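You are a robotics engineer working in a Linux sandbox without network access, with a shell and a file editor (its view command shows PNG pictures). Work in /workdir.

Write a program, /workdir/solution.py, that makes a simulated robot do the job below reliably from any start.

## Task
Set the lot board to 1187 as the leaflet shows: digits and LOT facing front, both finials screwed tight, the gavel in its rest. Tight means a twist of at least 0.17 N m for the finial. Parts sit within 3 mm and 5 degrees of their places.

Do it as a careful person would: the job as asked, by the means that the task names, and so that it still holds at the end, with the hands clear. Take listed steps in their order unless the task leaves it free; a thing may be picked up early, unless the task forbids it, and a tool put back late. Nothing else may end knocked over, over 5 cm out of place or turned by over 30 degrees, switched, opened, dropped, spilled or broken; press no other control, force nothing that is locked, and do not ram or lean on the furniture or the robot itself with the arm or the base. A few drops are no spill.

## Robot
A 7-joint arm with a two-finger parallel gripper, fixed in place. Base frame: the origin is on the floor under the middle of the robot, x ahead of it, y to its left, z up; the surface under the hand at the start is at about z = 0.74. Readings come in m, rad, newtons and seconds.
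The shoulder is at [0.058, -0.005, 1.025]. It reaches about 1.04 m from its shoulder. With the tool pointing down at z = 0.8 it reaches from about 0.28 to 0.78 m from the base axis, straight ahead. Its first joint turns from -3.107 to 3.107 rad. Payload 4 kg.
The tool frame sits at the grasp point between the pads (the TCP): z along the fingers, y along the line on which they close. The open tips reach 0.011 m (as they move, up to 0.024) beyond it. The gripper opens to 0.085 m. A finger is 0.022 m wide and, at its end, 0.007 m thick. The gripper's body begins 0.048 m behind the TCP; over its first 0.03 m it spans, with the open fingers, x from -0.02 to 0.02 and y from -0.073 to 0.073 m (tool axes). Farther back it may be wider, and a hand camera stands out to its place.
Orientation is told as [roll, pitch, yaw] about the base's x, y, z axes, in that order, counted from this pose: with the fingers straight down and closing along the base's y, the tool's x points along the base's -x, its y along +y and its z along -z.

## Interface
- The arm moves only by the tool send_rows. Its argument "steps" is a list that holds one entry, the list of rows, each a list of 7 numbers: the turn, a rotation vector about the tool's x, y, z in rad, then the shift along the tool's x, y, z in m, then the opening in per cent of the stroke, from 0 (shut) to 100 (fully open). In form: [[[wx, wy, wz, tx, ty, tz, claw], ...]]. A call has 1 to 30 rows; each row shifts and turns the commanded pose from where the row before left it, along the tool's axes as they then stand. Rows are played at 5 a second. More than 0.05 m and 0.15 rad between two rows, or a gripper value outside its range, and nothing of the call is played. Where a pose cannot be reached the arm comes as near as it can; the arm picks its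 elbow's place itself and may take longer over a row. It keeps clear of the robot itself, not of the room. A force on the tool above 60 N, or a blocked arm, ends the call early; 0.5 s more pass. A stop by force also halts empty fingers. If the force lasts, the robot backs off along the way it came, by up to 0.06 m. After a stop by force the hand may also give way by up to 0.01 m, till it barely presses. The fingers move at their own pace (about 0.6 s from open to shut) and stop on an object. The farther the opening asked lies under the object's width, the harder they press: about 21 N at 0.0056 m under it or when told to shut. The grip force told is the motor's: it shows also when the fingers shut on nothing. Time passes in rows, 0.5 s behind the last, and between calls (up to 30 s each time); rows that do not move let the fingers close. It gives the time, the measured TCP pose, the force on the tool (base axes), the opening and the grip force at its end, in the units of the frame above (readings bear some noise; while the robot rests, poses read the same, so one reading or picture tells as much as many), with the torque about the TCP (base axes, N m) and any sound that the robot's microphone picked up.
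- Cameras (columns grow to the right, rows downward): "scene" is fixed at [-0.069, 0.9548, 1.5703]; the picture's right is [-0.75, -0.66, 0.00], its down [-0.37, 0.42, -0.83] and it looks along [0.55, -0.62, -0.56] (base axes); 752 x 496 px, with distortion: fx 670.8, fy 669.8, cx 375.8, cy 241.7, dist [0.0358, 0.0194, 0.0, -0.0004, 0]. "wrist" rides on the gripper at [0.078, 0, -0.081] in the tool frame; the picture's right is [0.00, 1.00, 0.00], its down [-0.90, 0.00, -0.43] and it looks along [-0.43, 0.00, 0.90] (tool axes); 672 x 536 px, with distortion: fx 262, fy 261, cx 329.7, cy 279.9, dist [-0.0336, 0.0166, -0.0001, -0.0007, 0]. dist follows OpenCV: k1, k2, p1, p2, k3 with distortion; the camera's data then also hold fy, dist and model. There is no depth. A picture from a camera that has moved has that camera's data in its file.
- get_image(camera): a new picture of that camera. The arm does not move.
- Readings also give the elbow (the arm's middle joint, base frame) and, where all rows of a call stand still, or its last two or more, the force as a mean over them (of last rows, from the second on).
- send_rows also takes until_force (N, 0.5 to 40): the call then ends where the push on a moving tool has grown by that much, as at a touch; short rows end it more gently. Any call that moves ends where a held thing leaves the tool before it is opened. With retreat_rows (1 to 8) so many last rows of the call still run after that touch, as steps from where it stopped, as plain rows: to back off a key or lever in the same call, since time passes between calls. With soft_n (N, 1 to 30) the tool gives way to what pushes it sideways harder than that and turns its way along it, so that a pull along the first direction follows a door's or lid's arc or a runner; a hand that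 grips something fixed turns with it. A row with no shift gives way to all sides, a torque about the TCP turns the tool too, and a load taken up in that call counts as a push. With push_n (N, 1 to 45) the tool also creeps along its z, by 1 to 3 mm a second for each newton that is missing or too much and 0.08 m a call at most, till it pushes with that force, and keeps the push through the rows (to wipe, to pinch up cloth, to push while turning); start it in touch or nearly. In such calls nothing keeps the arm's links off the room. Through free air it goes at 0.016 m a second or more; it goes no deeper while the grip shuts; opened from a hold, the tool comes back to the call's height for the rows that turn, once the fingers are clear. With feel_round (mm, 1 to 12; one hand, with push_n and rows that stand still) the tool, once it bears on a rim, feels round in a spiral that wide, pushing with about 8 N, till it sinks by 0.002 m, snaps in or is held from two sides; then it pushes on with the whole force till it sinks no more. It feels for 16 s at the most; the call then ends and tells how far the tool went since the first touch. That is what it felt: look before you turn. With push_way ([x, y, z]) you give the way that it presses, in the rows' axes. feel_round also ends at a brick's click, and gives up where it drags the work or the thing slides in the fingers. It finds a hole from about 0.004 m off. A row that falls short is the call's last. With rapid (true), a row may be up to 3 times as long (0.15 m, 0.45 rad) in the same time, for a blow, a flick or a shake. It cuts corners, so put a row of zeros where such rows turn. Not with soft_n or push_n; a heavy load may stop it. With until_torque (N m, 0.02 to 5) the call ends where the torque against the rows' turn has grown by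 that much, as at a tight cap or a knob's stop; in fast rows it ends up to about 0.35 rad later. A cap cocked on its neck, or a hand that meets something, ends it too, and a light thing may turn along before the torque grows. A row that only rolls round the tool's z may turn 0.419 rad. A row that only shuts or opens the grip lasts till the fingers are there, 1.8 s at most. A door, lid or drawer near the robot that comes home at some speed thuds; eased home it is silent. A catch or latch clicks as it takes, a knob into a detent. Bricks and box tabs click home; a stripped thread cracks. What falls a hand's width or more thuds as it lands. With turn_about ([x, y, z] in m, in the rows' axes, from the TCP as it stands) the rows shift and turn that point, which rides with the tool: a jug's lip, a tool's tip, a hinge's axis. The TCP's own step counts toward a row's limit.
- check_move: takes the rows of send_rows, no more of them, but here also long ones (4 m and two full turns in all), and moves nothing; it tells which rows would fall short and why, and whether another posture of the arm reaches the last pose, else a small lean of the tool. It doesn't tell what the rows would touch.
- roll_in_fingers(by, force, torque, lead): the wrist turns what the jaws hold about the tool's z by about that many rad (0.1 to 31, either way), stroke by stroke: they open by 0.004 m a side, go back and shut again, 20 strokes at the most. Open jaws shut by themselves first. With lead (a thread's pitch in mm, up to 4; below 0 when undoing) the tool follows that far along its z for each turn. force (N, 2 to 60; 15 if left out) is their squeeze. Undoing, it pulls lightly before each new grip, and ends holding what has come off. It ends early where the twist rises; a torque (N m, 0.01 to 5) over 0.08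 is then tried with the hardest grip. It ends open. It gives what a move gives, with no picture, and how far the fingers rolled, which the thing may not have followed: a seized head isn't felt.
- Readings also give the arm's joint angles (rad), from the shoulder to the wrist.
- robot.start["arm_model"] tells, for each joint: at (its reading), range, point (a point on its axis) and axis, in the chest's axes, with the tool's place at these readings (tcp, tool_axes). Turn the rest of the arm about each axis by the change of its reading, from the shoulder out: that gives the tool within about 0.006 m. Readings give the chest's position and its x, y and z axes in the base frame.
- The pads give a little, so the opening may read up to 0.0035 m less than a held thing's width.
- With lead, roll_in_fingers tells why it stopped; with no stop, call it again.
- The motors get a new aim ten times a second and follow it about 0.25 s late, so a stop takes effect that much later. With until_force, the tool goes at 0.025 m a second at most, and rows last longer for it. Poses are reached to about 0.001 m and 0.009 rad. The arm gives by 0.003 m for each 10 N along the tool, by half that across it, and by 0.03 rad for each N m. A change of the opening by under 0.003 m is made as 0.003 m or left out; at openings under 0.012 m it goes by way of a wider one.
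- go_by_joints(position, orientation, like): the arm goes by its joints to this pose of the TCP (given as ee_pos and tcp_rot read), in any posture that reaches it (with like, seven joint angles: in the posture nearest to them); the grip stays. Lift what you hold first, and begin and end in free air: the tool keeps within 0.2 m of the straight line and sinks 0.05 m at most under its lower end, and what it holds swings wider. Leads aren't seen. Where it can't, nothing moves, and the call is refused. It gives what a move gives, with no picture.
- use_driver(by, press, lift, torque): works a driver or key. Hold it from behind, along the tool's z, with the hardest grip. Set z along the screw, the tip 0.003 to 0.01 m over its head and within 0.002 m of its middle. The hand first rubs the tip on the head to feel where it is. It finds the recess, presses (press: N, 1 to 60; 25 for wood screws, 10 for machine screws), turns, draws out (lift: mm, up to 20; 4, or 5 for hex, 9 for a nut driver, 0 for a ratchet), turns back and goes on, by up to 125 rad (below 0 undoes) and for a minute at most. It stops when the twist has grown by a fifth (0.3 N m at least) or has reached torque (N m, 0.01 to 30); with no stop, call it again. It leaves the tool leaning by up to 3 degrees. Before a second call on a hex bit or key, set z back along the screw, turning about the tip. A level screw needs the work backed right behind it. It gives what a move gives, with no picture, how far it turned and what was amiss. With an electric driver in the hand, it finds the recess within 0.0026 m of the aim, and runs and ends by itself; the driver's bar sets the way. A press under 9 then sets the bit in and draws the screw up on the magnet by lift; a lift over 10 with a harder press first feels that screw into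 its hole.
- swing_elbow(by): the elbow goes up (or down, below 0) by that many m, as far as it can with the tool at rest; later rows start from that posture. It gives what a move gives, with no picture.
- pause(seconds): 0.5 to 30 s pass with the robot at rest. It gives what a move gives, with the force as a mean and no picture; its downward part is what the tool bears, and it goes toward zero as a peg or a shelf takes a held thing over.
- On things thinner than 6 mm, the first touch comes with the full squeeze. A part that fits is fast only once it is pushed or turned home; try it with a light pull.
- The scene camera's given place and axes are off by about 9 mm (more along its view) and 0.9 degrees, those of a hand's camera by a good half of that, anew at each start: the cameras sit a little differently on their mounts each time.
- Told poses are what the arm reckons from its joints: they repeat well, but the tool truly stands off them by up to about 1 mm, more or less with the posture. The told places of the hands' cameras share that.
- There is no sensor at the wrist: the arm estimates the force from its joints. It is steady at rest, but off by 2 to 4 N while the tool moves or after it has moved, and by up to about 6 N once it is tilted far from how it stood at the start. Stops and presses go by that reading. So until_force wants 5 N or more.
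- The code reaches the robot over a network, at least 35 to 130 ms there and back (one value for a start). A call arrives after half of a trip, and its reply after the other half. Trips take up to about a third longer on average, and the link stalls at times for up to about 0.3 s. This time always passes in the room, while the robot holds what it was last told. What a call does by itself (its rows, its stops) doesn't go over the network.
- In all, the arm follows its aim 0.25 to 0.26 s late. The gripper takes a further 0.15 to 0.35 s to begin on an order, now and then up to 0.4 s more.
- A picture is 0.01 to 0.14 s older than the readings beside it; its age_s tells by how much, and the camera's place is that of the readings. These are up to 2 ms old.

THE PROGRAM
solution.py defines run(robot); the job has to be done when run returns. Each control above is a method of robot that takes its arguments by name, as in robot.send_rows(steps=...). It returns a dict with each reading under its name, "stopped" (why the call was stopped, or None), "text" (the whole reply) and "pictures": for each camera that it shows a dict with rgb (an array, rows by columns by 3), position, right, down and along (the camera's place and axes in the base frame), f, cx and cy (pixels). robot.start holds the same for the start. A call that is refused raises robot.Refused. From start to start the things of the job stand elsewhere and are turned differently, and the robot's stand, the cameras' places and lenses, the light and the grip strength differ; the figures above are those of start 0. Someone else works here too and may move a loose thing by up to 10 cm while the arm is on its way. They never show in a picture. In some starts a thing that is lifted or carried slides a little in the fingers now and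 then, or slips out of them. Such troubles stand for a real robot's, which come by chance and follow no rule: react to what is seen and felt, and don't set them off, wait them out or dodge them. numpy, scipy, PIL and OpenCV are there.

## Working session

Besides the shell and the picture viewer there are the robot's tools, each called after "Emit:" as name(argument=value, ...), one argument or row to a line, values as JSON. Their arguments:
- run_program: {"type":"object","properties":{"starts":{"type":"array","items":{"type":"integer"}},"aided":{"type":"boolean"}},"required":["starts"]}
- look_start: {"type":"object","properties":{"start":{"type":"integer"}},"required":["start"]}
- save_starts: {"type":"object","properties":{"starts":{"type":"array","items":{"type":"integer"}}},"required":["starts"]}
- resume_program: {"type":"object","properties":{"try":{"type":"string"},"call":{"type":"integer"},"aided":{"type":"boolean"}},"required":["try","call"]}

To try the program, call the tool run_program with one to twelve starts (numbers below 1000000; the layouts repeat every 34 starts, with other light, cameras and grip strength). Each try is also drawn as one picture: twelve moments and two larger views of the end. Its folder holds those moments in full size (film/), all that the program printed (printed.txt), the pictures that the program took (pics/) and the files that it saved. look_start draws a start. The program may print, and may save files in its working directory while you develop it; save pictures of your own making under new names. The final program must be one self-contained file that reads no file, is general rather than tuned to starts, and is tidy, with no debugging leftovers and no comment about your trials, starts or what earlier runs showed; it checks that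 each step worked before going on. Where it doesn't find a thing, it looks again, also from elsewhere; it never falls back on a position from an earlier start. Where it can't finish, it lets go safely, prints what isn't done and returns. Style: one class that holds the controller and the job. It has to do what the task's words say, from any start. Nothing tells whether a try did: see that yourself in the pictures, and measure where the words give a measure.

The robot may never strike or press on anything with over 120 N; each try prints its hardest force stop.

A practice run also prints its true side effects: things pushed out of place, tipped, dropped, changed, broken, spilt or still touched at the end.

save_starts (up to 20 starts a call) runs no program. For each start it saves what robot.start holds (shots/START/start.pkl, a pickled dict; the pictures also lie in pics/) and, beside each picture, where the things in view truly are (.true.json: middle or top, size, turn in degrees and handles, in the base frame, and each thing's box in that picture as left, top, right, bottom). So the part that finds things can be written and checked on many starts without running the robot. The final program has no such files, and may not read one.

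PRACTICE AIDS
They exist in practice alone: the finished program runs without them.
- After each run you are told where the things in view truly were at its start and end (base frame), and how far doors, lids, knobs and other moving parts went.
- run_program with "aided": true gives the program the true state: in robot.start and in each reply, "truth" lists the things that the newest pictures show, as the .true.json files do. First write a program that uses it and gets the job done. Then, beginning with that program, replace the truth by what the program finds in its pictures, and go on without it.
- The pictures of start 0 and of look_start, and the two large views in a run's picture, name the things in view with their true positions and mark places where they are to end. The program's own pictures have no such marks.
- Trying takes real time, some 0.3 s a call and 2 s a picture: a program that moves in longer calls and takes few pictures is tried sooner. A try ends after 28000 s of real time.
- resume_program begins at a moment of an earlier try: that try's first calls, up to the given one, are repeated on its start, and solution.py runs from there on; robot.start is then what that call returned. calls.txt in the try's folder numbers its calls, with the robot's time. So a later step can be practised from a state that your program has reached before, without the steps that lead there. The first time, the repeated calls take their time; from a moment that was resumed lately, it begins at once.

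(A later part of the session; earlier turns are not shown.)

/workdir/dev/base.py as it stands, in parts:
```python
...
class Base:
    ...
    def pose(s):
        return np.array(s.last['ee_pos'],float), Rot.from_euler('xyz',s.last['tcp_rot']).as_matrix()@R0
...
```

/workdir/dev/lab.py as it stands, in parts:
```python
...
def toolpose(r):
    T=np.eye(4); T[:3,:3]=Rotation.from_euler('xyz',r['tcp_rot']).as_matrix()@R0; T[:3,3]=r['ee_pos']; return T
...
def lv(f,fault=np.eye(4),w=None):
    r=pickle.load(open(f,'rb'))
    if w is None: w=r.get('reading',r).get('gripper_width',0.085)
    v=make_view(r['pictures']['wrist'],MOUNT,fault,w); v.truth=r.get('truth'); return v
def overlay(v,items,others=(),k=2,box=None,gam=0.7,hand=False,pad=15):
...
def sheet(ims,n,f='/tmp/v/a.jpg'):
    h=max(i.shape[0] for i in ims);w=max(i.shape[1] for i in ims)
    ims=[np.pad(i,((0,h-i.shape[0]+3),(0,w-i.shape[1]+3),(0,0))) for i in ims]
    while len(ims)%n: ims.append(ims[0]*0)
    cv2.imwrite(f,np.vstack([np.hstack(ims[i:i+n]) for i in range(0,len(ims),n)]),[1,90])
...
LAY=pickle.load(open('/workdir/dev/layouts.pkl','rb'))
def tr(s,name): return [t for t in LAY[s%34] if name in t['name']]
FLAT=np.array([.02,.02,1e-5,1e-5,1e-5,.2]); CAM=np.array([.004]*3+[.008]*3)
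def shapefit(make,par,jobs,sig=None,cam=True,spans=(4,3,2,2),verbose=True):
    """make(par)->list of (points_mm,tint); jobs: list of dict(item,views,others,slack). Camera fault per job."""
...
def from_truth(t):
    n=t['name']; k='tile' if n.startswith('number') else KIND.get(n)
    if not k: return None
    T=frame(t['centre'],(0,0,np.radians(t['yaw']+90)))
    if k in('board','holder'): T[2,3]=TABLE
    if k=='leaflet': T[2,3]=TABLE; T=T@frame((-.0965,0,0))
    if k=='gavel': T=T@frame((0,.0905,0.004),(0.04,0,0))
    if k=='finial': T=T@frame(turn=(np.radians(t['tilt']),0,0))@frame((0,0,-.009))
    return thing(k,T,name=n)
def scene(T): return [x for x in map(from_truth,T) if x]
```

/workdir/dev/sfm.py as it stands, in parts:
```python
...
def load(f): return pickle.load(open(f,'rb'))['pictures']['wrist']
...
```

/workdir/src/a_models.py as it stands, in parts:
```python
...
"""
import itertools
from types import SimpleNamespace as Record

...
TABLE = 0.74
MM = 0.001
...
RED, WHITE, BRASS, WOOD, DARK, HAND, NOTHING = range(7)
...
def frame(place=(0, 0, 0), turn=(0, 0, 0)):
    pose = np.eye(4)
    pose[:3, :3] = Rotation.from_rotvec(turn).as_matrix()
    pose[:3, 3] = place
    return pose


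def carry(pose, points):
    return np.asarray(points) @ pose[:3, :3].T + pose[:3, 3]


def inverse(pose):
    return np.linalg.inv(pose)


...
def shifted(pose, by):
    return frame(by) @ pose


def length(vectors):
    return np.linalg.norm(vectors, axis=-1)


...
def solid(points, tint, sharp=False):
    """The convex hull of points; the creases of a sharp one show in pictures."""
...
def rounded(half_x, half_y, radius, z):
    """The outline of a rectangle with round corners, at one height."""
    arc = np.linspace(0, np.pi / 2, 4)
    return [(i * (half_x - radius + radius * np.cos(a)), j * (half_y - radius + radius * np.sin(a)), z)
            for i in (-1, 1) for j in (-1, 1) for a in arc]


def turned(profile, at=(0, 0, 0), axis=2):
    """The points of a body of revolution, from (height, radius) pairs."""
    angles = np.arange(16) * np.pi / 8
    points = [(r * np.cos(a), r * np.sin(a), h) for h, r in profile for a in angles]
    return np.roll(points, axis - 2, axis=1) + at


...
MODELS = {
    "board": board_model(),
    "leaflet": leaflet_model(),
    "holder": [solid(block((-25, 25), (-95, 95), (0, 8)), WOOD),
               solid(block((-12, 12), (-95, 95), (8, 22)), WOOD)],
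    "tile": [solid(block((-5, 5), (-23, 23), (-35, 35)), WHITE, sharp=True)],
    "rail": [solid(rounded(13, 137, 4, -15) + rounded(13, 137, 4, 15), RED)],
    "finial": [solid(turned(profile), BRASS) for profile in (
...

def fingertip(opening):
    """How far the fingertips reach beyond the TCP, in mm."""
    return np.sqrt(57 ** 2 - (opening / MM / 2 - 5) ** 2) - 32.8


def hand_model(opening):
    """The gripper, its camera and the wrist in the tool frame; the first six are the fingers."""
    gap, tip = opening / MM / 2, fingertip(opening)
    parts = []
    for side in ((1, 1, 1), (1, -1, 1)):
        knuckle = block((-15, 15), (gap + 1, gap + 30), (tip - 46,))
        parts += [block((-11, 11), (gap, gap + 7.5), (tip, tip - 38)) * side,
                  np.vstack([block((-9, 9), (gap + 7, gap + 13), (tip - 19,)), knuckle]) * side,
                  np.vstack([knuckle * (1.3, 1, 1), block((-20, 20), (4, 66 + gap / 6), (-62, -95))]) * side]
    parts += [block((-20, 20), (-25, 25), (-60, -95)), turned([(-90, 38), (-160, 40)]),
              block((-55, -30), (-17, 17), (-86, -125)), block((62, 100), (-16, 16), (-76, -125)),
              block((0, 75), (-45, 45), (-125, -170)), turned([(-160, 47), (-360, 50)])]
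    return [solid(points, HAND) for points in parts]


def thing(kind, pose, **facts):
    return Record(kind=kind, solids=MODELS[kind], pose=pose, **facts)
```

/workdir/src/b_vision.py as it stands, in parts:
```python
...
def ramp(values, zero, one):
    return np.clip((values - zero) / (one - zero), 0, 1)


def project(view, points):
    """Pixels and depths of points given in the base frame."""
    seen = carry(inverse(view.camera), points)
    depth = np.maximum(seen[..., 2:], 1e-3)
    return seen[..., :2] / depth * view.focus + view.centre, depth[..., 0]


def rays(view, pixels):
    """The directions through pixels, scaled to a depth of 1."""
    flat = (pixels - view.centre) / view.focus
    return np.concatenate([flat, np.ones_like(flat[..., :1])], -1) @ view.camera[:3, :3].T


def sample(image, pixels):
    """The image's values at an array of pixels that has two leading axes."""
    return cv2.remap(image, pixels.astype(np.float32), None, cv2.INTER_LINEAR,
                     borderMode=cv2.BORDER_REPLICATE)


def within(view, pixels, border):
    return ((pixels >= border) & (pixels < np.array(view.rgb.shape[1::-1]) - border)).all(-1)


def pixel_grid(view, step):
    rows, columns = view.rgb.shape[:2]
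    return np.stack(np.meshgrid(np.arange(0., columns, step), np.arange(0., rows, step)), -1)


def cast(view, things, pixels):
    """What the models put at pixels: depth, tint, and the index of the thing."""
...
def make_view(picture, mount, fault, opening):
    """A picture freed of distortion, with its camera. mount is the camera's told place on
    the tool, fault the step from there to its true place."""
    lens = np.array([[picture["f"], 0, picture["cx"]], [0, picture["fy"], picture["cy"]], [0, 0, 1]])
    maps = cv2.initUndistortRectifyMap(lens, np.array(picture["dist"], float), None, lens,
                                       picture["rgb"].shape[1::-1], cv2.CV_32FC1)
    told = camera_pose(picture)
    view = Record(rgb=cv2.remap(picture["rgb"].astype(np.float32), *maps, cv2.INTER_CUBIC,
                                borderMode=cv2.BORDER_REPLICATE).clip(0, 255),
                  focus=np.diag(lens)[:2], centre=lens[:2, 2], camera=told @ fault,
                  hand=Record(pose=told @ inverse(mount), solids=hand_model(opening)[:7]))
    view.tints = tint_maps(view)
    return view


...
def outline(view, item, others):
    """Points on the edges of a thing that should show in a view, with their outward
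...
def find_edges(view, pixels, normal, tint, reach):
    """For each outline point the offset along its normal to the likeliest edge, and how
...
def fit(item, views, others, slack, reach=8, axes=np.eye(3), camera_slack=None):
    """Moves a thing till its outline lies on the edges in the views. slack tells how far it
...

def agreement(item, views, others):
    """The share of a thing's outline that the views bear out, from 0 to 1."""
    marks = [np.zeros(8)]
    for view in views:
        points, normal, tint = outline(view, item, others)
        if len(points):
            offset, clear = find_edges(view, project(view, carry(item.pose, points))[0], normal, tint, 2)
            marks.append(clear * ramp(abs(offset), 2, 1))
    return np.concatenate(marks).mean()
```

View /tmp/v/a.jpg

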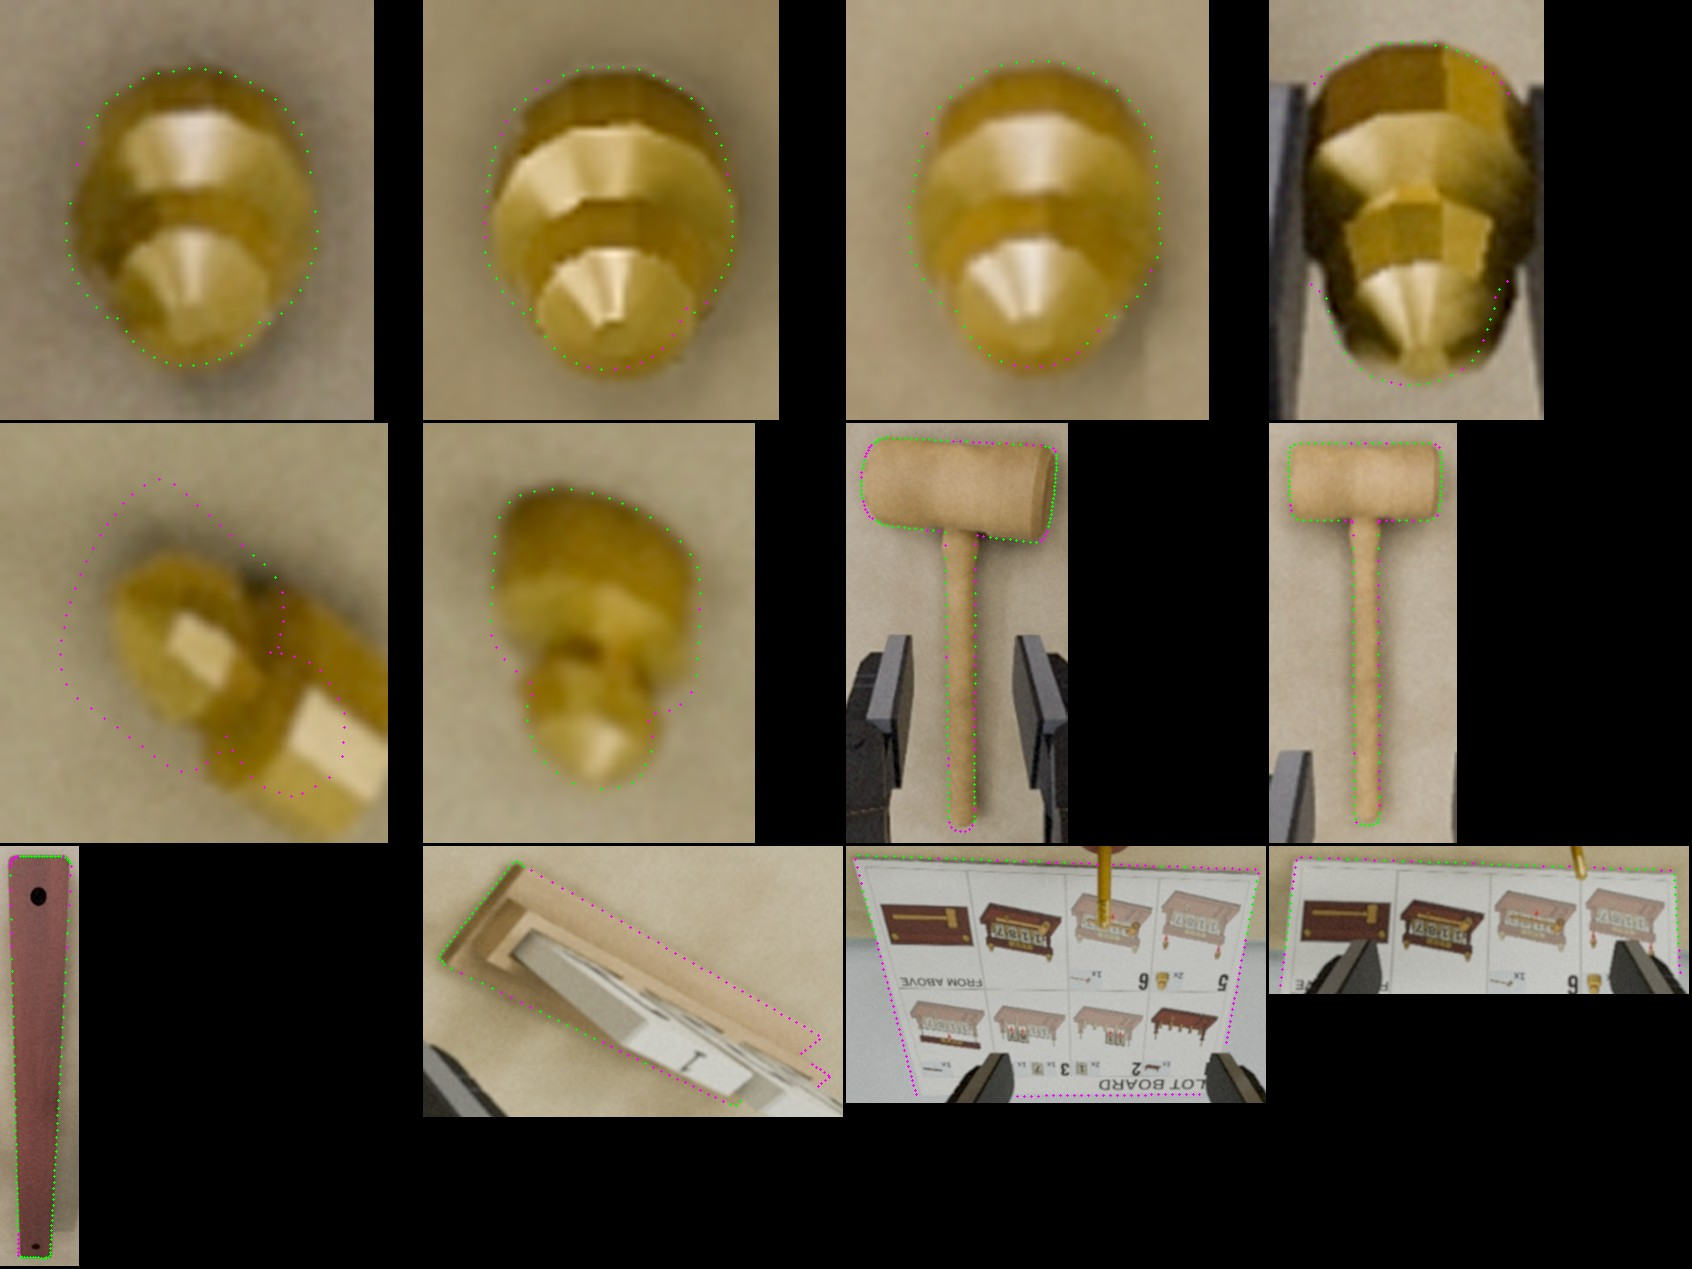

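```bash
cd /workdir; rm /tmp/v/a.jpg; cat > /tmp/s.py <<'E'
import sys; sys.path.insert(0,'/workdir/dev')
from lab import *
C=pickle.load(open('dev/cal.pkl','rb'))
V8=[lv(f'runs/005_start8/w{i}.pkl',C[8]) for i in range(7,24)]; A8=scene(LAY[8])
J=[]
FS=np.array([.003,.003,1e-5,1e-5,1e-5,1e-3]); ims=[]
for a in A8:
    if a.kind!='finial': continue
    oth=[o for o in A8 if o is not a]
    if a.pose[2,2]<.5:
        t=[t for t in tr(8,'finial') if t['tilt']>5][0]; best=[]
        for y in np.arange(12)*np.pi/6:
            b=thing('finial',frame(t['centre'],(0,0,y))@frame(turn=(0,np.pi/2,0))@frame((0,0,-.009))); fit(b,V8,oth,FLAT*(1,1,1,1,1,3),reach=5); best.append((agreement(b,V8,oth),b))
        print([round(x[0],2) for x in best]); a=max(best,key=lambda x:x[0])[1]; print(t,a.pose[:3,2],a.pose[:3,3]*1000)
        J.append(dict(item=a,views=V8,others=oth,slack=np.array([.003,.003,.001,.05,.05,.1])))
    else: J.append(dict(item=a,views=V8,others=oth,slack=FS))
for s in (3,6,14,20,24,27,32,33):
    if not os.path.exists(f'runs/007_start{s}/fa.pkl'): continue
    v=lv(f'runs/007_start{s}/fa.pkl',C[s]); A=scene(v.truth); a=min([a for a in A if a.kind=='finial'],key=lambda a:length(a.pose[:3,3]-v.hand.pose[:3,3]))
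    J.append(dict(item=a,views=[v],others=[o for o in A if o is not a],slack=FS))
def make(p):
    p=Record(**p)
    return [(turned([(-7,p.r0),(p.h1,p.r1),(p.h2,4.5)]),BRASS),(turned([(p.h2-.5,4.5),(p.h3,p.r3),(p.h4,p.r4),(25,1.5)]),BRASS)]
shapefit(make,dict(r0=11,h1=5,r1=12,h2=9,h3=13,r3=8,h4=19,r4=7),J,cam=False,spans=(3,2,2),verbose=False)
ims+=[overlay(V8[i],[J[k]['item']],J[k]['others'],k=300,box='auto',pad=6) for k in (0,1) for i in (7,9)]+[overlay(j['views'][0],[j['item']],j['others'],k=300,box='auto',pad=6) for j in J[2:4]]
def jobs(kind,names):
    J=[]
    for s in (3,14,20,24,27,32,33):
        V=[lv(f'runs/007_start{s}/{n}.pkl',C[s]) for n in names]; A=scene(V[-1].truth); a=[a for a in A if a.kind==kind][0]
        J.append(dict(item=a,views=V,others=[o for o in A if o is not a],slack=np.array([.003,.003,1e-5,1e-5,1e-5,.05])))
    return J
J=jobs('gavel',('s0','ga','gb'))
def make(p):
    p=Record(**p)
    return [(turned([(i*p.hl,p.re),(i*(p.hl-p.ch),p.rh),(0,p.rm)],axis=0),WOOD) for i in(-1,1)]+[(turned([(-15,p.r0),(p.y1,p.r1)],axis=1),WOOD),(turned([(p.y1,p.r1),(-180,p.r2),(p.ye,p.r3)],axis=1),WOOD)]
shapefit(make,dict(hl=33,re=15,ch=3,rh=17,rm=16.5,r0=7,y1=-40,r1=6,r2=7.5,ye=-198,r3=6),J,sig=dict(y1=10),cam=False,spans=(3,2,2),verbose=False)
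ims+=[overlay(j['views'][2],[j['item']],j['others'],k=300,box='auto',pad=6) for j in J[:3]]
J=jobs('rail',('s0','ra','rb'))
def make(p):
    p=Record(**p)
    return [(np.array(rounded(p.a,p.b,p.cr,-15)+rounded(p.a,p.b,p.cr,p.top)),RED)]
shapefit(make,dict(a=13,b=137,cr=4,top=15),J,cam=False,spans=(3,2,2),verbose=False)
r=J[0]['item']; v=lv('runs/007_start3/s0.pkl',C[3]); 
for v in V8[:1]:
    r=[a for a in A8 if a.kind=='rail'][0]; print(r.pose[:3,0])
V=[lv(f'runs/004_start8/v{i}.pkl',C[8]) for i in range(11)]
def face(v,it,x,ys,zs,k=3):
    g=np.stack(np.meshgrid(np.arange(ys,-ys,-1/k),np.arange(zs,-zs,-1/k)),-1); P=np.concatenate([np.full(g.shape[:2]+(1,),x),g],-1)*MM
    return sample(v.rgb,project(v,carry(it.pose,P))[0])[...,::-1].astype(np.uint8)
def q(v,it):
    d=v.camera[:3,3]-it.pose[:3,3]; px=project(v,it.pose[:3,3])[0]; return -(d@it.pose[:3,0])/(d@d)*(20<px[0]<650 and 20<px[1]<300)
v=max(V+V8,key=lambda v:q(v,r)); ims.append(face(v,r,-13,50,20))
sheet(ims,5)
E
python3 /tmp/s.py
```

```text
[np.float64(0.29), np.float64(0.27), np.float64(0.3), np.float64(0.21), np.float64(0.21), np.float64(0.17), np.float64(0.55), np.float64(0.55), np.float64(0.55), np.float64(0.38), np.float64(0.18), np.float64(0.19)]
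{'name': 'finial', 'centre': [0.644, -0.118, 0.752], 'size': [0.024, 0.024, 0.032], 'yaw': 41.0, 'tilt': 87, 'foot_top_z': [0.739, 0.765], 'box': [393, 232, 406, 243]} [-0.77 -0.64  0.  ] [ 650.31 -112.11  752.  ]
r0 11.86±0.10, h1 5.74±0.26, r1 11.89±0.10, h2 9.55±0.66, h3 14.33±0.38, r3 8.64±0.15, h4 20.38±0.34, r4 7.18±0.20
hl 33.12±0.11, re 14.01±0.22, ch 3.72±0.21, rh 17.61±0.08, rm 15.07±0.11, r0 7.61±0.23, y1 -38.13±0.82, r1 5.50±0.08, r2 7.41±0.13, ye -196.03±0.56, r3 6.82±0.32
a 13.00±0.04, b 137.31±0.24, cr 3.05±0.16, top 14.92±0.30
[1. 0. 0.]
```

View /tmp/v/a.jpg

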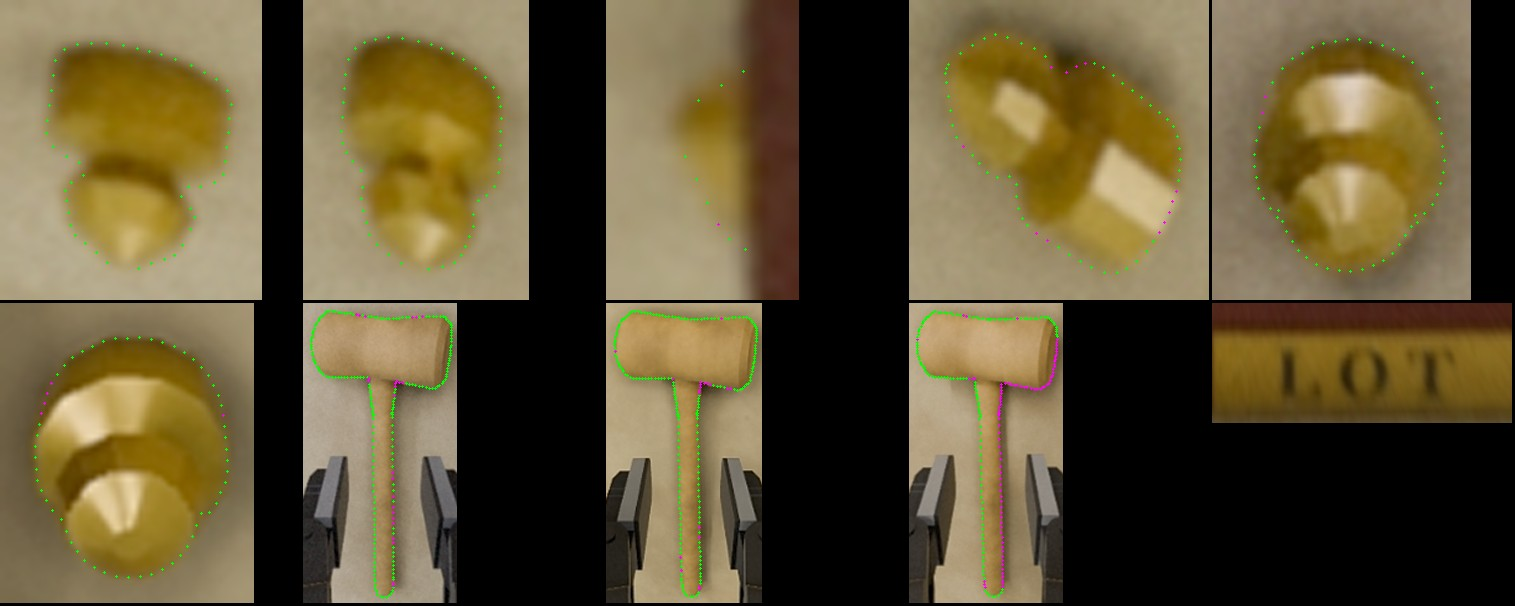

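```bash
cd /workdir; rm /tmp/v/a.jpg; python3 - <<'E'
s=open('src/a_models.py').read()
a=s.index('    "rail": [solid'); b=s.index('}\n\n\ndef fingertip')
s=s[:a]+'''    "rail": [solid(rounded(13, 137, 3, -15) + rounded(13, 137, 3, 15), RED)],
    "finial": [solid(turned([(-7, 11.9), (5.7, 11.9), (9.5, 4.5)]), BRASS),
               solid(turned([(9, 4.5), (14.3, 8.6), (20.4, 7.2), (25, 1.5)]), BRASS)],
    "gavel": [solid(turned([(0, 15), (29.4 * end, 17.6), (33 * end, 14)], axis=0), WOOD) for end in (-1, 1)]
    + [solid(turned([(-15, 7.6), (-38, 5.5)], axis=1), WOOD),
       solid(turned([(-38, 5.5), (-180, 7.4), (-196.5, 6.8)], axis=1), WOOD)],
'''+s[b:]
open('src/a_models.py','w').write(s)
E
grep -h -i -B1 -A6 "check" runs/00[2456]*/printed.txt | cut -c1-400 | head -30; grep -h -i "check_move" runs/*/calls.txt | head -3; grep -h -i -E "rolled|twist" runs/006_start8/printed.txt | cut -c1-500 | head -8
cat > /tmp/s.py <<'E'
import sys; sys.path.insert(0,'/workdir/dev')
from lab import *
for s in (0,5,27):
    r=pickle.load(open(f'shots/{s}/start.pkl','rb')); m=r['arm_model']; print(r['chest position'], [ (j['point'],j['range']) for j in m['joints']][:2] if 'joints' in m else m.keys())
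print(list(r))
C=pickle.load(open('dev/cal.pkl','rb'))
def face(v,it,x,ys,zs,k=3):
    g=np.stack(np.meshgrid(np.arange(ys,-ys,-1/k)-.5/k,np.arange(zs,-zs,-1/k)-.5/k),-1); P=np.concatenate([np.full(g.shape[:2]+(1,),x),g],-1)*MM
    px=project(v,carry(it.pose,P))[0]; return sample(v.rgb,px),px
D={}
for s in C:
  for f in (glob.glob(f'runs/007_start{s}/t?[ab].pkl') if s!=8 else glob.glob('runs/005_start8/w*.pkl')):
    v=lv(f,C[s]); A=scene(v.truth or LAY[s])
    for a in A:
        if a.kind!='tile': continue
        d=v.camera[:3,3]-a.pose[:3,3]; q=-(d@a.pose[:3,0])/(d@d)
        if q<1.8: continue
        oth=[o for o in A if o is not a]; im,px=face(v,a,-5,23,35)
        if not within(v,px,5).all() or (cast(v,[a]+oth,px[:160:8,4:-4:8])[2]!=0).mean()>.02: continue
        fit(a,[v],oth,np.array([.001,.001,1e-4,.01,.01,.02]),reach=3); im,px=face(v,a,-5,23,35); g=im[...,1]; D.setdefault(a.name,[]).append(g/np.percentile(g[10:150,10:-10],80))
T={k:np.median(x,0) for k,x in D.items()}; print({k:len(x) for k,x in D.items()}); pickle.dump(T,open('dev/digits.pkl','wb'))
ims=[cv2.cvtColor((t*220).clip(0,255).astype(np.uint8),8) for t in T.values()]
V=[lv(f'runs/004_start8/v{i}.pkl',C[8]) for i in range(11)]+[lv(f'runs/005_start8/w{i}.pkl',C[8]) for i in range(24)]; r=[a for a in scene(LAY[8]) if a.kind=='rail'][0]
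def q(v,it):
    d=v.camera[:3,3]-it.pose[:3,3]; px=project(v,it.pose[:3,3])[0]; return -(d@it.pose[:3,0])/(d@d)*(60<px[0]<600 and 20<px[1]<300)
im=face(max(V,key=lambda v:q(v,r)),r,-13,100,20,2)[0][...,::-1].astype(np.uint8)
v=V[11+16]
for px in ((40,222),(200,226),(20,208),(78,222)):
    w=rays(v,np.array(px,float)); print(px,(v.camera[:3,3]+w*(TABLE-v.camera[2,3])/w[2]).round(3))
sheet([np.hstack(ims),im],2)
E
python3 /tmp/s.py
```

```text
fingers rolled: 17.802
fingers rolled: 15.708
fingers rolled: 9.442
stopped: the twist at the wrist rose to the torque asked for
fingers rolled: 0.035
stopped: the twist at the wrist rose to the torque asked for
[-0.0001, -0.0001, 1.0248] dict_keys(['at', 'range', 'point', 'axis', 'slides', 'tcp', 'tool_axes'])
[-0.0001, 0.0, 1.0248] dict_keys(['at', 'range', 'point', 'axis', 'slides', 'tcp', 'tool_axes'])
[-0.0, 0.0001, 1.0249] dict_keys(['at', 'range', 'point', 'axis', 'slides', 'tcp', 'tool_axes'])
['stopped', 'text', 'time', 'ee_pos', 'tcp_rot', 'ft_force', 'moment', 'gripper_width', 'finger_force', 'joint angles', 'elbow', 'chest position', 'chest axes', 'pictures', 'arm_model']
{'number eight tile': 7, 'number one tile': 2, 'number three tile': 4}
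(40, 222) [ 0.96 -0.64  0.74]
(200, 226) [ 0.99 -0.34  0.74]
(20, 208) [ 0.89 -0.6   0.74]
(78, 222) [ 0.96 -0.57  0.74]
```

View /tmp/v/a.jpg

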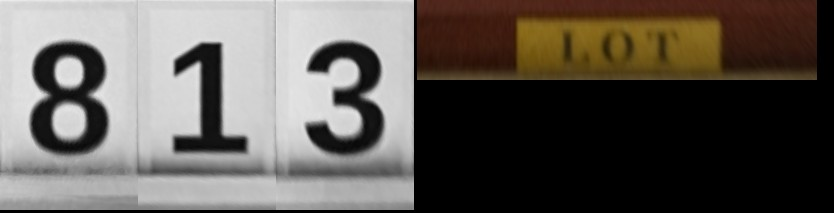

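```bash
cd /workdir; python3 - <<'E'
s=open('/tmp/s.py').read()
s=s.replace("if q<1.8: continue","if q<1.0: continue").replace("t?[ab].pkl","[ts]?*.pkl").replace("glob.glob('runs/005_start8/w*.pkl')","glob.glob('runs/005_start8/w*.pkl')+glob.glob('runs/004_start8/v*.pkl')").replace("if a.kind!='tile': continue","if a.kind!='tile' or a.pose[2,3]>0.79: continue")
s=s[:s.index("ims=[cv2")]+'''
B={k:cv2.resize(t[33:159,19:118].astype(np.float32),(11,14),interpolation=cv2.INTER_AREA) for k,t in T.items()}
order=[k for n in ('one','three','four','seven','eight') for k in B if n in k]
for r in range(14): print(' '.join(''.join('#' if x<.36 else '+' if x<.68 else '.' for x in B[k][r]/np.median(B[k][r][[0,-1]].max())) for k in order))
r=pickle.load(open('shots/0/start.pkl','rb'))['arm_model']; print(np.round(r['point'],4),r['range'])
'''
s=s.replace("for s in (0,5,27):","for s in ():").replace("print(list(r))","")
open('/tmp/s.py','w').write(s)
E
python3 /tmp/s.py; grep -l -i "check_move" runs/*/solution.py; grep -h -A3 -i "check_move" runs/*/solution.py | head; cat runs/006_start8/calls.txt | head -5
```

```text
{'number eight tile': 24, 'number three tile': 23, 'number one tile': 17, 'number four tile': 2, 'number seven tile': 1}
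........... ........... ........... ........... ...........
....+++.... ...+###+... ......+++.. .+++++++++. ...+###+...
...+###.... ..#######.. .....+##+.. .+#######+. ..###+###..
..##+##.... .+##...##+. ....+###+.. .......##.. ..##...##+.
..+..##.... .......##+. ....#++#+.. ......+#+.. .+##...##+.
.....##.... .......##.. ...+#.+#+.. ......##... ..##...##..
.....##.... ....++##... ...#+.+#+.. .....+#+... ...#####+..
.....##.... ....+###... ..##..+#+.. .....##.... ..+##+##+..
.....##.... ......+##+. .+#...+#+.. ....+#+.... .+##...##+.
.....##.... .......+#+. .##+++###+. ....##..... .+#+...+##.
.....##.... .+#+...+#+. .+++++###+. ....##..... .+##...+##.
..+++##++.. .+##+.+##+. ......+#+.. ...+##..... .+##+..##+.
..########. ..+#####+.. ......+#+.. ...+#+..... ..+#####+..
...+++..... ....+++.... .......+... ........... ....+++....
[[ 0.06  0.   -0.13]
 [ 0.06 -0.    0.  ]
 [ 0.14 -0.05  0.19]
 [ 0.21 -0.08  0.38]
 [ 0.36  0.05  0.34]
 [ 0.44  0.12  0.32]
 [ 0.44  0.12  0.15]] [[-3.05433, 3.05433], [-2.19911, 2.19911], [-3.05433, 3.05433], [0.03491, 2.53073], [-3.05433, 3.05433], [-2.04204, 2.04204], [-3.05433, 3.05433]]
1 4.1 s go_by_joints
2 6.4 s send_rows
3 6.5 s get_image
4 8.3 s send_rows
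5 8.4 s get_image
```

```bash
cd /workdir; python3 - <<'E'
s=open('src/a_models.py').read()
s=s.replace("import itertools\n","import functools\nimport itertools\n")
s=s.replace("def hand_model(opening):","@functools.cache\ndef hand_model(opening):")
s=s[:s.index("def thing(")]+'''def thing(kind, pose):
    return Record(kind=kind, solids=MODELS[kind], pose=pose, digit=None, seat=None)


def depth_in(solids, points):
    """How far points lie outside the solids at least; below zero inside."""
    return np.min([(points @ part.planes[:, :3].T + part.planes[:, 3]).max(-1) for part in solids], 0)


def resting(kind, turn, floor=0.0):
    """The pose of a part that is turned like this and bears on a floor above the table."""
    pose = frame(turn=turn)
    lowest = min(carry(pose, part.points)[:, 2].min() for part in MODELS[kind])
    return shifted(pose, Z * (TABLE + floor - lowest))


GLYPHS = """
1           3           4           7           8
....+++.... ...+###+... ......+++.. .+++++++++. ...+###+...
...+###.... ..#######.. .....+##+.. .+#######+. ..###+###..
..##+##.... .+##...##+. ....+###+.. .......##.. ..##...##+.
..+..##.... .......##+. ....#++#+.. ......+#+.. .+##...##+.
.....##.... .......##.. ...+#.+#+.. ......##... ..##...##..
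.....##.... ....++##... ...#+.+#+.. .....+#+... ...#####+..
.....##.... ....+###... ..##..+#+.. .....##.... ..+##+##+..
.....##.... ......+##+. .+#...+#+.. ....+#+.... .+##...##+.
.....##.... .......+#+. .##+++###+. ....##..... .+#+...+##.
.....##.... .+#+...+#+. .+++++###+. ....##..... .+##...+##.
..+++##++.. .+##+.+##+. ......+#+.. ...+##..... .+##+..##+.
..########. ..+#####+.. ......+#+.. ...+#+..... ..+#####+..
...+++..... ....+++.... .......+... ........... ....+++....
""".strip().split("\\n")
DIGITS = {digit: np.array([["#+.".index(c) for c in row.split()[i]] for row in GLYPHS[1:]], np.float32)
          for i, digit in enumerate(GLYPHS[0].split())}
'''
open('src/a_models.py','w').write(s)
s=open('src/b_vision.py').read()
s=s.replace("hand_model(opening)[:7]","hand_model(round(opening, 3))[:7]")
s=s[:s.index("def agreement(")]+'''def belief(item, views, others):
    """How well the views bear out a thing's outline and colour, from 0 to 1."""
    edges, inside = [np.zeros(8)], [np.zeros(2)]
    for view in views:
        points, normal, tint = outline(view, item, others)
        if len(points):
            pixels = project(view, carry(item.pose, points))[0]
            offset, clear = find_edges(view, pixels, normal, tint, 2)
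            edges.append(clear * ramp(abs(offset), 2, 1))
            spots = np.stack(np.meshgrid(*np.linspace(pixels.min(0), pixels.max(0), 16).T), -1)
            _, tints, owner = cast(view, [item, *others], spots)
            inside += [sample(view.tints[kind], spots)[(owner == 0) & (tints == kind)] / 255
                       for kind in set(tint) - {NOTHING}]
    return np.concatenate(edges).mean() * ramp(np.concatenate(inside).mean(), 0.05, 0.55)
'''
open('src/b_vision.py','w').write(s)
s=open('dev/lab.py').read()
s=s.replace("return thing(k,T,name=n)","a=thing(k,T); a.name=n; return a")
open('dev/lab.py','w').write(s)
E
cat > src/c_search.py <<'E'


# Searching for things.

QUARTER = np.pi / 2
ON_TABLE = np.array([0.01, 0.01, 1e-5, 1e-5, 1e-5, 0.3])
ANY_WAY = np.array([0.005, 0.005, 0.004, 0.15, 0.15, 0.2])
FLIPS = [frame(turn=np.pi * axis) for axis in (0 * X, Z, X, Y)]
CELL = 0.002
CELLS = np.stack(np.meshgrid(np.arange(0.24, 1.0, CELL), np.arange(-0.6, 0.66, CELL)), -1)

# For each kind: how many there are, their tint, and the ways in which they rest. Each way has
# a pose, two heights (mm) that cut through the part, and the number of headings to try.
STOCK = {
    "board": (1, RED, [(resting("board", 0 * X), (12, 22), 72)]),
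    "leaflet": (1, WHITE, [(resting("leaflet", 0 * X), (2, 8), 36)]),
    "tile": (6, WHITE, [(resting("tile", 0 * X, 0.008), (30, 74), 36),
                        (resting("tile", 0 * X), (10, 66), 36),
                        (resting("tile", QUARTER * X), (10, 42), 36),
                        (resting("tile", QUARTER * Y), (3, 9), 24),
                        (resting("tile", QUARTER * Y, 0.024), (27, 33), 24)]),
    "rail": (1, RED, [(resting("rail", 0 * X), (12, 28), 90), (resting("rail", QUARTER * Y), (10, 24), 90)]),
    "gavel": (1, WOOD, [(resting("gavel", 0.055 * X), (11, 15), 90)]),
    "finial": (2, BRASS, [(resting("finial", 0 * X), (6, 12), 1),
                          (resting("finial", QUARTER * X), (10, 14), 12),
                          (resting("finial", 0 * X, 0.024), (30, 36), 1),
                          (resting("finial", QUARTER * X, 0.024), (34, 38), 12)]),
}


def at_height(flat, height):
    return np.dstack([flat, np.full(flat.shape[:2], height)])


def tint_chart(views, covers, tint, height):
    """A chart of the table: how far the views agree that there is this tint at this height."""
    total, count = 0, 0.5
    for view, (tops, tints) in zip(views, covers):
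        pixels = project(view, at_height(CELLS, height))[0]
        hidden = cv2.dilate(((tops > height + 0.004) | (tints == tint)).astype(np.float32), np.ones((3, 3)))
        weight = (1 - sample(hidden, pixels / 4)) * within(view, pixels, 2)
        filled = cv2.morphologyEx(view.tints[tint], cv2.MORPH_CLOSE, np.ones((5, 5)))
        total, count = total + weight * sample(filled, pixels) / 255, count + weight
    return ((total / count) ** 2).astype(np.float32)


def stencil(kind, pose, heights):
    """A filter that answers to the cross-section of a thing that stands at this pose."""
    span = max(length(part.points).max() for part in MODELS[kind]) + 0.015
    steps = np.arange(-round(span / CELL), round(span / CELL) + 1) * CELL
    flat = np.stack(np.meshgrid(steps, steps), -1)
    cuts = [carry(inverse(pose), at_height(flat, height)) for height in heights]
    outside = np.max([depth_in(MODELS[kind], cut) for cut in cuts], 0)
    inner, ring = outside < 0, (outside > 0.003) & (outside < 0.011)
    if kind == "leaflet":
        inner, ring = inner & (cuts[0][..., 0] < 0.025), ring & (cuts[0][..., 0] < 0.015)
    return (inner / inner.sum() - ring / ring.sum()).astype(np.float32)


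def guesses(kind, views, things):
    """Poses at which a thing of this kind might be, each with a score."""
    count, tint, rests = STOCK[kind]
    covers = []
    for view in views:
        pixels = pixel_grid(view, 4)
        depth, tints, _ = cast(view, things, pixels)
        covers.append((np.where(tints == NOTHING, 0, view.camera[2, 3] + depth * rays(view, pixels)[..., 2]), tints))
    for pose, heights, headings in rests:
        heights = TABLE + np.array(heights) * MM
        chart = np.min([tint_chart(views, covers, tint, height) for height in heights], 0)
        kernel = stencil(kind, pose, heights)
        best, heading = np.zeros_like(chart), np.zeros_like(chart)
        for angle in np.arange(headings) * 2 * np.pi / headings:
            spin = cv2.getRotationMatrix2D((len(kernel) // 2,) * 2, -np.degrees(angle), 1)
            score = cv2.filter2D(chart, -1, cv2.warpAffine(kernel, spin, kernel.shape), borderType=cv2.BORDER_CONSTANT)
            heading[score > best] = angle
            best = np.maximum(best, score)
        for _ in range(count + 2):
            peak = np.unravel_index(best.argmax(), best.shape)
            if best[peak] < 0.1:
                break
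            yield best[peak], frame((*CELLS[peak], 0), Z * heading[peak]) @ pose
            best[length(CELLS - CELLS[peak]) < 0.025] = 0


def best_fit(kind, poses, views, others, slack, reach, axes=np.eye(3)):
    """Fits a thing from each of the poses; gives the best belief and its pose."""
    results = []
    for pose in poses:
        trial = thing(kind, pose)
        fit(trial, views, others, slack, reach, axes)
        results.append((belief(trial, views, others), trial.pose))
    return max(results, key=lambda result: result[0])


def overlaps(item, other):
    middles = carry(inverse(other.pose) @ item.pose, [part.middle for part in item.solids])
    return (depth_in(other.solids, middles) < 0).any() or length(item.pose[:3, 3] - other.pose[:3, 3]) < 0.022


def search(kind, views, things):
    """The things of a kind that the views show and that are not yet among the known ones."""
    missing = STOCK[kind][0] - sum(item.kind == kind for item in things)
    if missing <= 0:
        return []
    ranked, found = [], []
    for score, pose in guesses(kind, views, things):
        poses = [pose, pose @ FLIPS[1]] if kind == "board" else [pose]
        trust, pose = best_fit(kind, poses, views, things, ON_TABLE, 8)
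        ranked.append((trust + 0.3 * score, thing(kind, pose)))
    for trust, item in sorted(ranked, key=lambda entry: -entry[0]):
        if trust > 0.35 and len(found) < missing and not any(overlaps(item, other) for other in things + found):
            item.trust = trust
            found.append(item)
    return found


def face_pixels(view, item, others, pose, x, ys, zs):
    """A grid on the front face of a thing at this pose: its pixels, which of them show, and
    how squarely and closely the view sees it."""
    y, z = np.meshgrid(ys, zs)
    pixels = project(view, carry(pose, np.dstack([np.full(y.shape, x), y, z]) * MM))[0]
    eye = carry(inverse(pose), view.camera[:3, 3]) - X * x * MM
    shows = within(view, pixels, 2) & (cast(view, [item, *others], pixels)[2] == 0)
    return pixels, shows, max(-eye[0], 0) / length(eye) ** 3 * (shows.mean() > 0.5)


def read_tile(tile, views, others):
    """Names a tile by its digit, and turns its frame so that the digit is upright in front."""
    readings = []
    for flip in FLIPS:
        scores, total = dict.fromkeys(DIGITS, 0.0), 1.0
        for view in views:
            pixels, shows, weight = face_pixels(view, tile, others, tile.pose @ flip, -5,
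                                                15 - 3 * np.arange(11), 19.5 - 3 * np.arange(13))
            if weight > 0:
                seen = cv2.GaussianBlur(sample(view.rgb, pixels).mean(-1), (0, 0), 0.5)[shows]
                seen, total = seen - seen.mean(), total + weight
                for digit, glyph in DIGITS.items():
                    glyph = cv2.GaussianBlur(glyph, (0, 0), 0.6)[shows]
                    glyph = glyph - glyph.mean()
                    scores[digit] += weight * seen @ glyph / length(glyph) / np.hypot(length(seen), 60)
        upright = (tile.pose @ flip)[2, 2]
        readings += [(score / total + 0.05 * upright, digit, flip) for digit, score in scores.items()]
    tile.clarity, digit, flip = max(readings, key=lambda reading: reading[0])
    tile.digit = digit if tile.clarity > 0.45 else None
    if tile.digit:
        tile.pose = tile.pose @ flip


def read_rail(rail, views, others):
    """Turns the rail's frame so that the brass plate is in front."""
    shares = []
    for flip in FLIPS[:2]:
        brass, total = 0.5, 1.0
        for view in views:
            pixels, shows, weight = face_pixels(view, rail, others, rail.pose @ flip, -13,
                                                np.linspace(-46, 46, 24), np.linspace(-8, 8, 5))
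            if weight > 0:
                brass += weight * (1 - sample(view.tints[RED], pixels)[shows].mean() / 255)
                total += weight
        shares.append(brass / total)
    rail.clarity = abs(shares[0] - shares[1])
    rail.pose = rail.pose @ FLIPS[np.argmax(shares)]
E
cat > src/d_planning.py <<'E'


# The arm's reach and the hand's room. A stance is [x, y, z, yaw, lean about x, lean about y].

DOWN = frame(turn=np.pi * Y)
SHOULDER = np.array([0.06, 0, 1.025])
UPPER_ARM, FOREARM, WRIST = 0.42, 0.3145, 0.3095
BACK_WALL, RIGHT_WALL = 0.95, -0.57


def pose_of(stance):
    return frame(stance[:3], (*stance[4:], 0)) @ frame(turn=Z * stance[3]) @ DOWN


def wrist_of(pose):
    """With the elbow up: how far the arm is stretched, how far the wrist is bent, and the
    hand's roll, which the last joint allows between -2 pi and 0."""
    arm = pose[:3, 3] - WRIST * pose[:3, 2] - SHOULDER
    stretch, bearing = length(arm), np.arctan2(arm[1], arm[0])
    rise = np.arcsin(arm[2] / stretch) - np.arccos(
        min(1, (stretch ** 2 + FOREARM ** 2 - UPPER_ARM ** 2) / (2 * stretch * FOREARM)))
    forearm = np.array([np.cos(bearing) * np.cos(rise), np.sin(bearing) * np.cos(rise), np.sin(rise)]) @ pose[:3, :3]
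    return stretch, np.arccos(forearm[2]), np.arctan2(forearm[1], -forearm[0]) % (2 * np.pi) - 2 * np.pi


def in_reach(pose, spare=0.0):
    stretch, bend, roll = wrist_of(pose)
    return 0.3 < stretch < 0.726 - spare and 0.4 < bend < 1.97 and abs(roll + np.pi) < np.pi - 0.3 - 20 * spare


def stance_of(pose, near=None):
    """Of the yaws that differ by whole turns this takes the one nearest to near, or else the
    one that the last joint allows."""
    axis = np.cross(pose[:3, 2], Z)
    lean = axis / np.sinc(np.arccos(np.clip(-pose[2, 2], -1, 1)) / np.pi)
    upright = frame(turn=-lean) @ pose @ DOWN
    yaw = np.arctan2(upright[1, 0], upright[0, 0])
    if near is None:
        near = np.arctan2(pose[1, 3], pose[0, 3]) + wrist_of(pose)[2]
    return np.array([*pose[:3, 3], near + (yaw - near + np.pi) % (2 * np.pi) - np.pi, *lean[:2]])


def between(start, end, step, turn):
    """Stances on the way from start to end, both included."""
    gap = end - start
    count = max(length(gap[:3]) / step, (abs(gap[3]) + length(gap[4:])) / turn, 1)
    return np.linspace(start, end, int(np.ceil(count)) + 1)


def backed(pose, distance):
    return pose @ frame(-Z * distance)


def skin(solids, spacing):
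    """Points that cover the surface of solids."""
    points = [part.points for part in solids]
    for part in solids:
        for corners in part.points[ConvexHull(part.points).simplices]:
            count = int(length(corners - np.roll(corners, 1, 0)).max() / spacing * 1.5) + 2
            a, b = np.tril_indices(count)
            points.append(np.column_stack([count - 1 - a, a - b, b]) / (count - 1) @ corners)
    points = np.vstack(points)
    return points[np.unique(np.round(points / spacing), axis=0, return_index=True)[1]]


@functools.cache
def hand_skin(opening):
    """Points on the hand, and the distance that each should keep from things."""
    parts = hand_model(opening)
    points = np.vstack([skin(parts[k:k + 2], 0.005) for k in (0, 3)]
                       + [skin([parts[2], parts[5]], 0.009), skin(parts[6:], 0.016)])
    return points, np.interp(-points[:, 2], (0.015, 0.09), (0.003, 0.012))


@functools.cache
def part_skin(kind):
    return skin(MODELS[kind], 0.006)


def clearance(points, things):
    """How far points keep from the table, the walls and things; at most 0.04."""
    gap = np.min([points[:, 2] - TABLE + 0.0015, BACK_WALL - points[:, 0], points[:, 1] - RIGHT_WALL], 0).clip(None, 0.04)
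    for item in things:
        local = carry(inverse(item.pose), points)
        low, high = bounds(item.kind)
        near = np.flatnonzero(((local > low - 0.04) & (local < high + 0.04)).all(1))
        if len(near):
            gap[near] = np.minimum(gap[near], depth_in(item.solids, local[near]))
    return gap


@functools.cache
def bounds(kind):
    points = np.vstack([part.points for part in MODELS[kind]])
    return points.min(0), points.max(0)


# Grasps: the tool's pose in the part's frame.

def grasp(tip, across, slant, width, cost):
    """The fingers close along across with their tips at tip (mm). The wrist stands over the
    part's z, turned by slant degrees about the closing line. The camera may be on either side."""
    for side in (1, -1):
        pose = frame(np.array(tip) * MM, across * np.radians(slant))
        pose[:3, :3] = pose[:3, :3] @ np.column_stack([np.cross(side * across, -Z), side * across, -Z])
        yield Record(tool=backed(pose, fingertip(width * MM) * MM), width=width * MM, cost=cost)


def grasps(kind):
    ways = []
    for side in (1, -1):
        if kind == "tile":
            ways += [((0, side * slant / 10, 7 + slant / 10), X, side * slant, 10, slant / 15)
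                     for slant in (0, 8, 16, 24, 32) if slant or side > 0]
            ways += [((side * x, 0, 14), Y, -side * slant, 46, 3) for slant, x in ((0, 0), (45, -4), (60, -2.5), (90, 3))]
        elif kind == "rail":
            ways += [((0, side * y, -5), X, slant, 26, abs(slant) / 12 + abs(y - 30) / 25)
                     for y in (30, 55) for slant in (0, 12, -12, 24, -24)]
        elif kind == "gavel":
            ways += [((6 * np.sin(np.radians(side * slant)), -y, -6.5 + 0.15 * slant), Y, 0, 11, 0)
                     for y in () for slant in ()]
        elif kind == "finial" and side > 0:
            ways += [((0, -y, z - 7), X, slant, 23.5, slant / 15) for slant, y, z in FINIAL_TIPS]
    found = [entry for way in ways for entry in grasp(*way)]
    if kind == "rail":
        found = [entry for entry in found if entry.tool[1, 0] * entry.tool[1, 3] > 0]
    if kind == "gavel":
        for slant, y in itertools.product((-19, -26, -12, 0, 19), (38, 48)):
            entry = next(grasp((0, -y, -7), X, 0, 11, abs(slant + 19) / 10 + (y - 38) / 10))
            entry.tool = frame(turn=Y * np.radians(slant)) @ entry.tool
            found.append(entry)
    return found


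FINIAL_TIPS = ((0, 0, 2.5), (12, -4, 4.7), (24, -6, 7), (45, -2, 5), (55, -3.5, 6), (65, -5, 6.5),
               (78, -7.5, 7), (90, -9.7, 7), (102, -7.5, 5), (114, -5.5, 4))
GRASPS = {kind: grasps(kind) for kind in ("tile", "rail", "gavel", "finial")}
E
cat > /tmp/s.py <<'E'
import sys; sys.path.insert(0,'/workdir/dev')
from lab import *
for f in sorted(glob.glob('runs/007_start3/[tgr]*.pkl'))[::3]:
    r=pickle.load(open(f,'rb'))['reading']; T=toolpose(r); q=r['joint angles']; w=wrist_of(T); s=stance_of(T); print(np.round(q,2),np.round([w[0],w[1],w[2]+np.pi],2),s,abs(pose_of(s)-T).max().round(5))
print(len(hand_skin(0.04)[0]),{k:len(g) for k,g in GRASPS.items()})
for g in GRASPS['finial'][::2]+GRASPS['gavel'][:1]+GRASPS['tile'][:20:2]: print(g.tool[:3,3]*1000,g.tool[:3,2],g.tool[:3,0])
C=pickle.load(open('dev/cal.pkl','rb'))
V=[lv(f'runs/005_start8/f{i}.pkl',C[8],w) for i,w in ((100,.085),(30,.0255))]+[lv('runs/007_start3/fd.pkl',C[3])]
sheet([overlay(v,[],k=1,hand=True,box=(0,250,672,536)) for v in V],3)
E
python3 /tmp/s.py
```

```text
[-0.24  0.4   0.1   1.65 -0.05  1.1   2.12] [ 0.51  1.1  -2.07] [ 0.48 -0.13  0.96 -7.66  0.   -0.  ] 0.0
[ 0.33  0.76  0.1   1.43 -0.14  1.22  1.38] [ 0.56  1.21 -1.32] [ 0.51  0.14  0.85 -1.58 -0.    0.26] 0.0
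[-0.14  0.97  0.11  0.6  -0.09  1.58  1.83] [ 0.7   1.58 -1.8 ] [ 0.71 -0.11  0.95 -7.8  -0.    0.  ] 0.0
[ 0.3   0.62  0.08  1.41 -0.05  1.11  1.36] [ 0.56  1.11 -1.32] [ 0.57  0.13  0.92 -1.57  0.   -0.  ] 0.0
[ 0.86  0.68  0.02  1.52 -0.02  0.95  0.83] [ 0.54  0.95 -0.82] [ 0.4   0.39  0.86 -1.48 -0.    0.  ] 0.0
[ 0.37  0.76  0.06  1.46 -0.06  0.93  1.29] [ 0.55  0.93 -1.25] [ 0.57  0.18  0.83 -1.56  0.    0.  ] 0.0
[ 0.5   1.   -0.04  0.54  0.03  1.6   1.63] [ 0.71  1.61 -1.63] [ 0.64  0.33  0.95 -7.28 -0.    0.  ] 0.0
[ 0.68  1.02 -0.04  0.58  0.04  1.55  1.44] [ 0.71  1.55 -1.46] [ 0.57  0.43  0.93 -0.99 -0.    0.  ] 0.0
[ 0.19  0.6   0.08  1.47 -0.05  1.07  1.47] [ 0.55  1.07 -1.42] [ 0.57  0.08  0.91 -1.57 -0.   -0.  ] 0.0
[ 0.92  0.76  0.    1.33 -0.    1.04  0.74] [ 0.58  1.04 -0.74] [ 0.4   0.45  0.86 -1.48  0.   -0.  ] 0.0
[ 0.1   0.7   0.1   1.58 -0.08  0.87  1.6 ] [ 0.52  0.87 -1.52] [ 0.57  0.02  0.83 -1.57 -0.    0.  ] 0.0
1473 {'tile': 34, 'rail': 20, 'gavel': 10, 'finial': 20}
[ 0.   0.  19.3] [ 0.  0. -1.] [0. 1. 0.]
[ 0.   -0.95 20.98] [ 0.    0.21 -0.98] [0.   0.98 0.21]
[ 0.   -3.68 21.74] [ 0.    0.41 -0.91] [0.   0.91 0.41]
[  0.   -14.83  14.83] [ 0.    0.71 -0.71] [0.   0.71 0.71]
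[  0.   -15.99  12.65] [ 0.    0.82 -0.57] [0.   0.57 0.82]
[  0.   -16.57   9.56] [ 0.    0.91 -0.42] [0.   0.42 0.91]
[  0.   -15.78   4.95] [ 0.    0.98 -0.21] [0.   0.21 0.98]
[  0.  -14.1   0. ] [ 0.  1. -0.] [0. 0. 1.]
[  0.   -15.78  -6.95] [0.   0.98 0.21] [ 0.   -0.21  0.98]
[  0.   -16.24 -12.68] [0.   0.91 0.41] [ 0.   -0.41  0.91]
[ -5.6  -38.    16.26] [ 0.33  0.   -0.95] [0. 1. 0.]
[ 0.   0.  31.2] [ 0.  0. -1.] [0. 1. 0.]
[ 0.   -2.57 31.76] [ 0.    0.14 -0.99] [0.   0.99 0.14]
[ 0.   -5.07 31.86] [ 0.    0.28 -0.96] [0.   0.96 0.28]
[ 0.   -7.44 31.51] [ 0.    0.41 -0.91] [0.   0.91 0.41]
[ 0.   -9.62 30.72] [ 0.    0.53 -0.85] [0.   0.85 0.53]
[ 0.    0.   35.28] [ 0.  0. -1.] [-1.  0.  0.]
[-19.05   0.    29.05] [ 0.71  0.   -0.71] [-0.71  0.   -0.71]
[-20.93   0.    24.64] [ 0.87  0.   -0.5 ] [-0.5   0.   -0.87]
[-18.28   0.    14.  ] [ 1.  0. -0.] [-0.  0. -1.]
[ 0.    2.57 31.76] [ 0.   -0.14 -0.99] [ 0.    0.99 -0.14]
```

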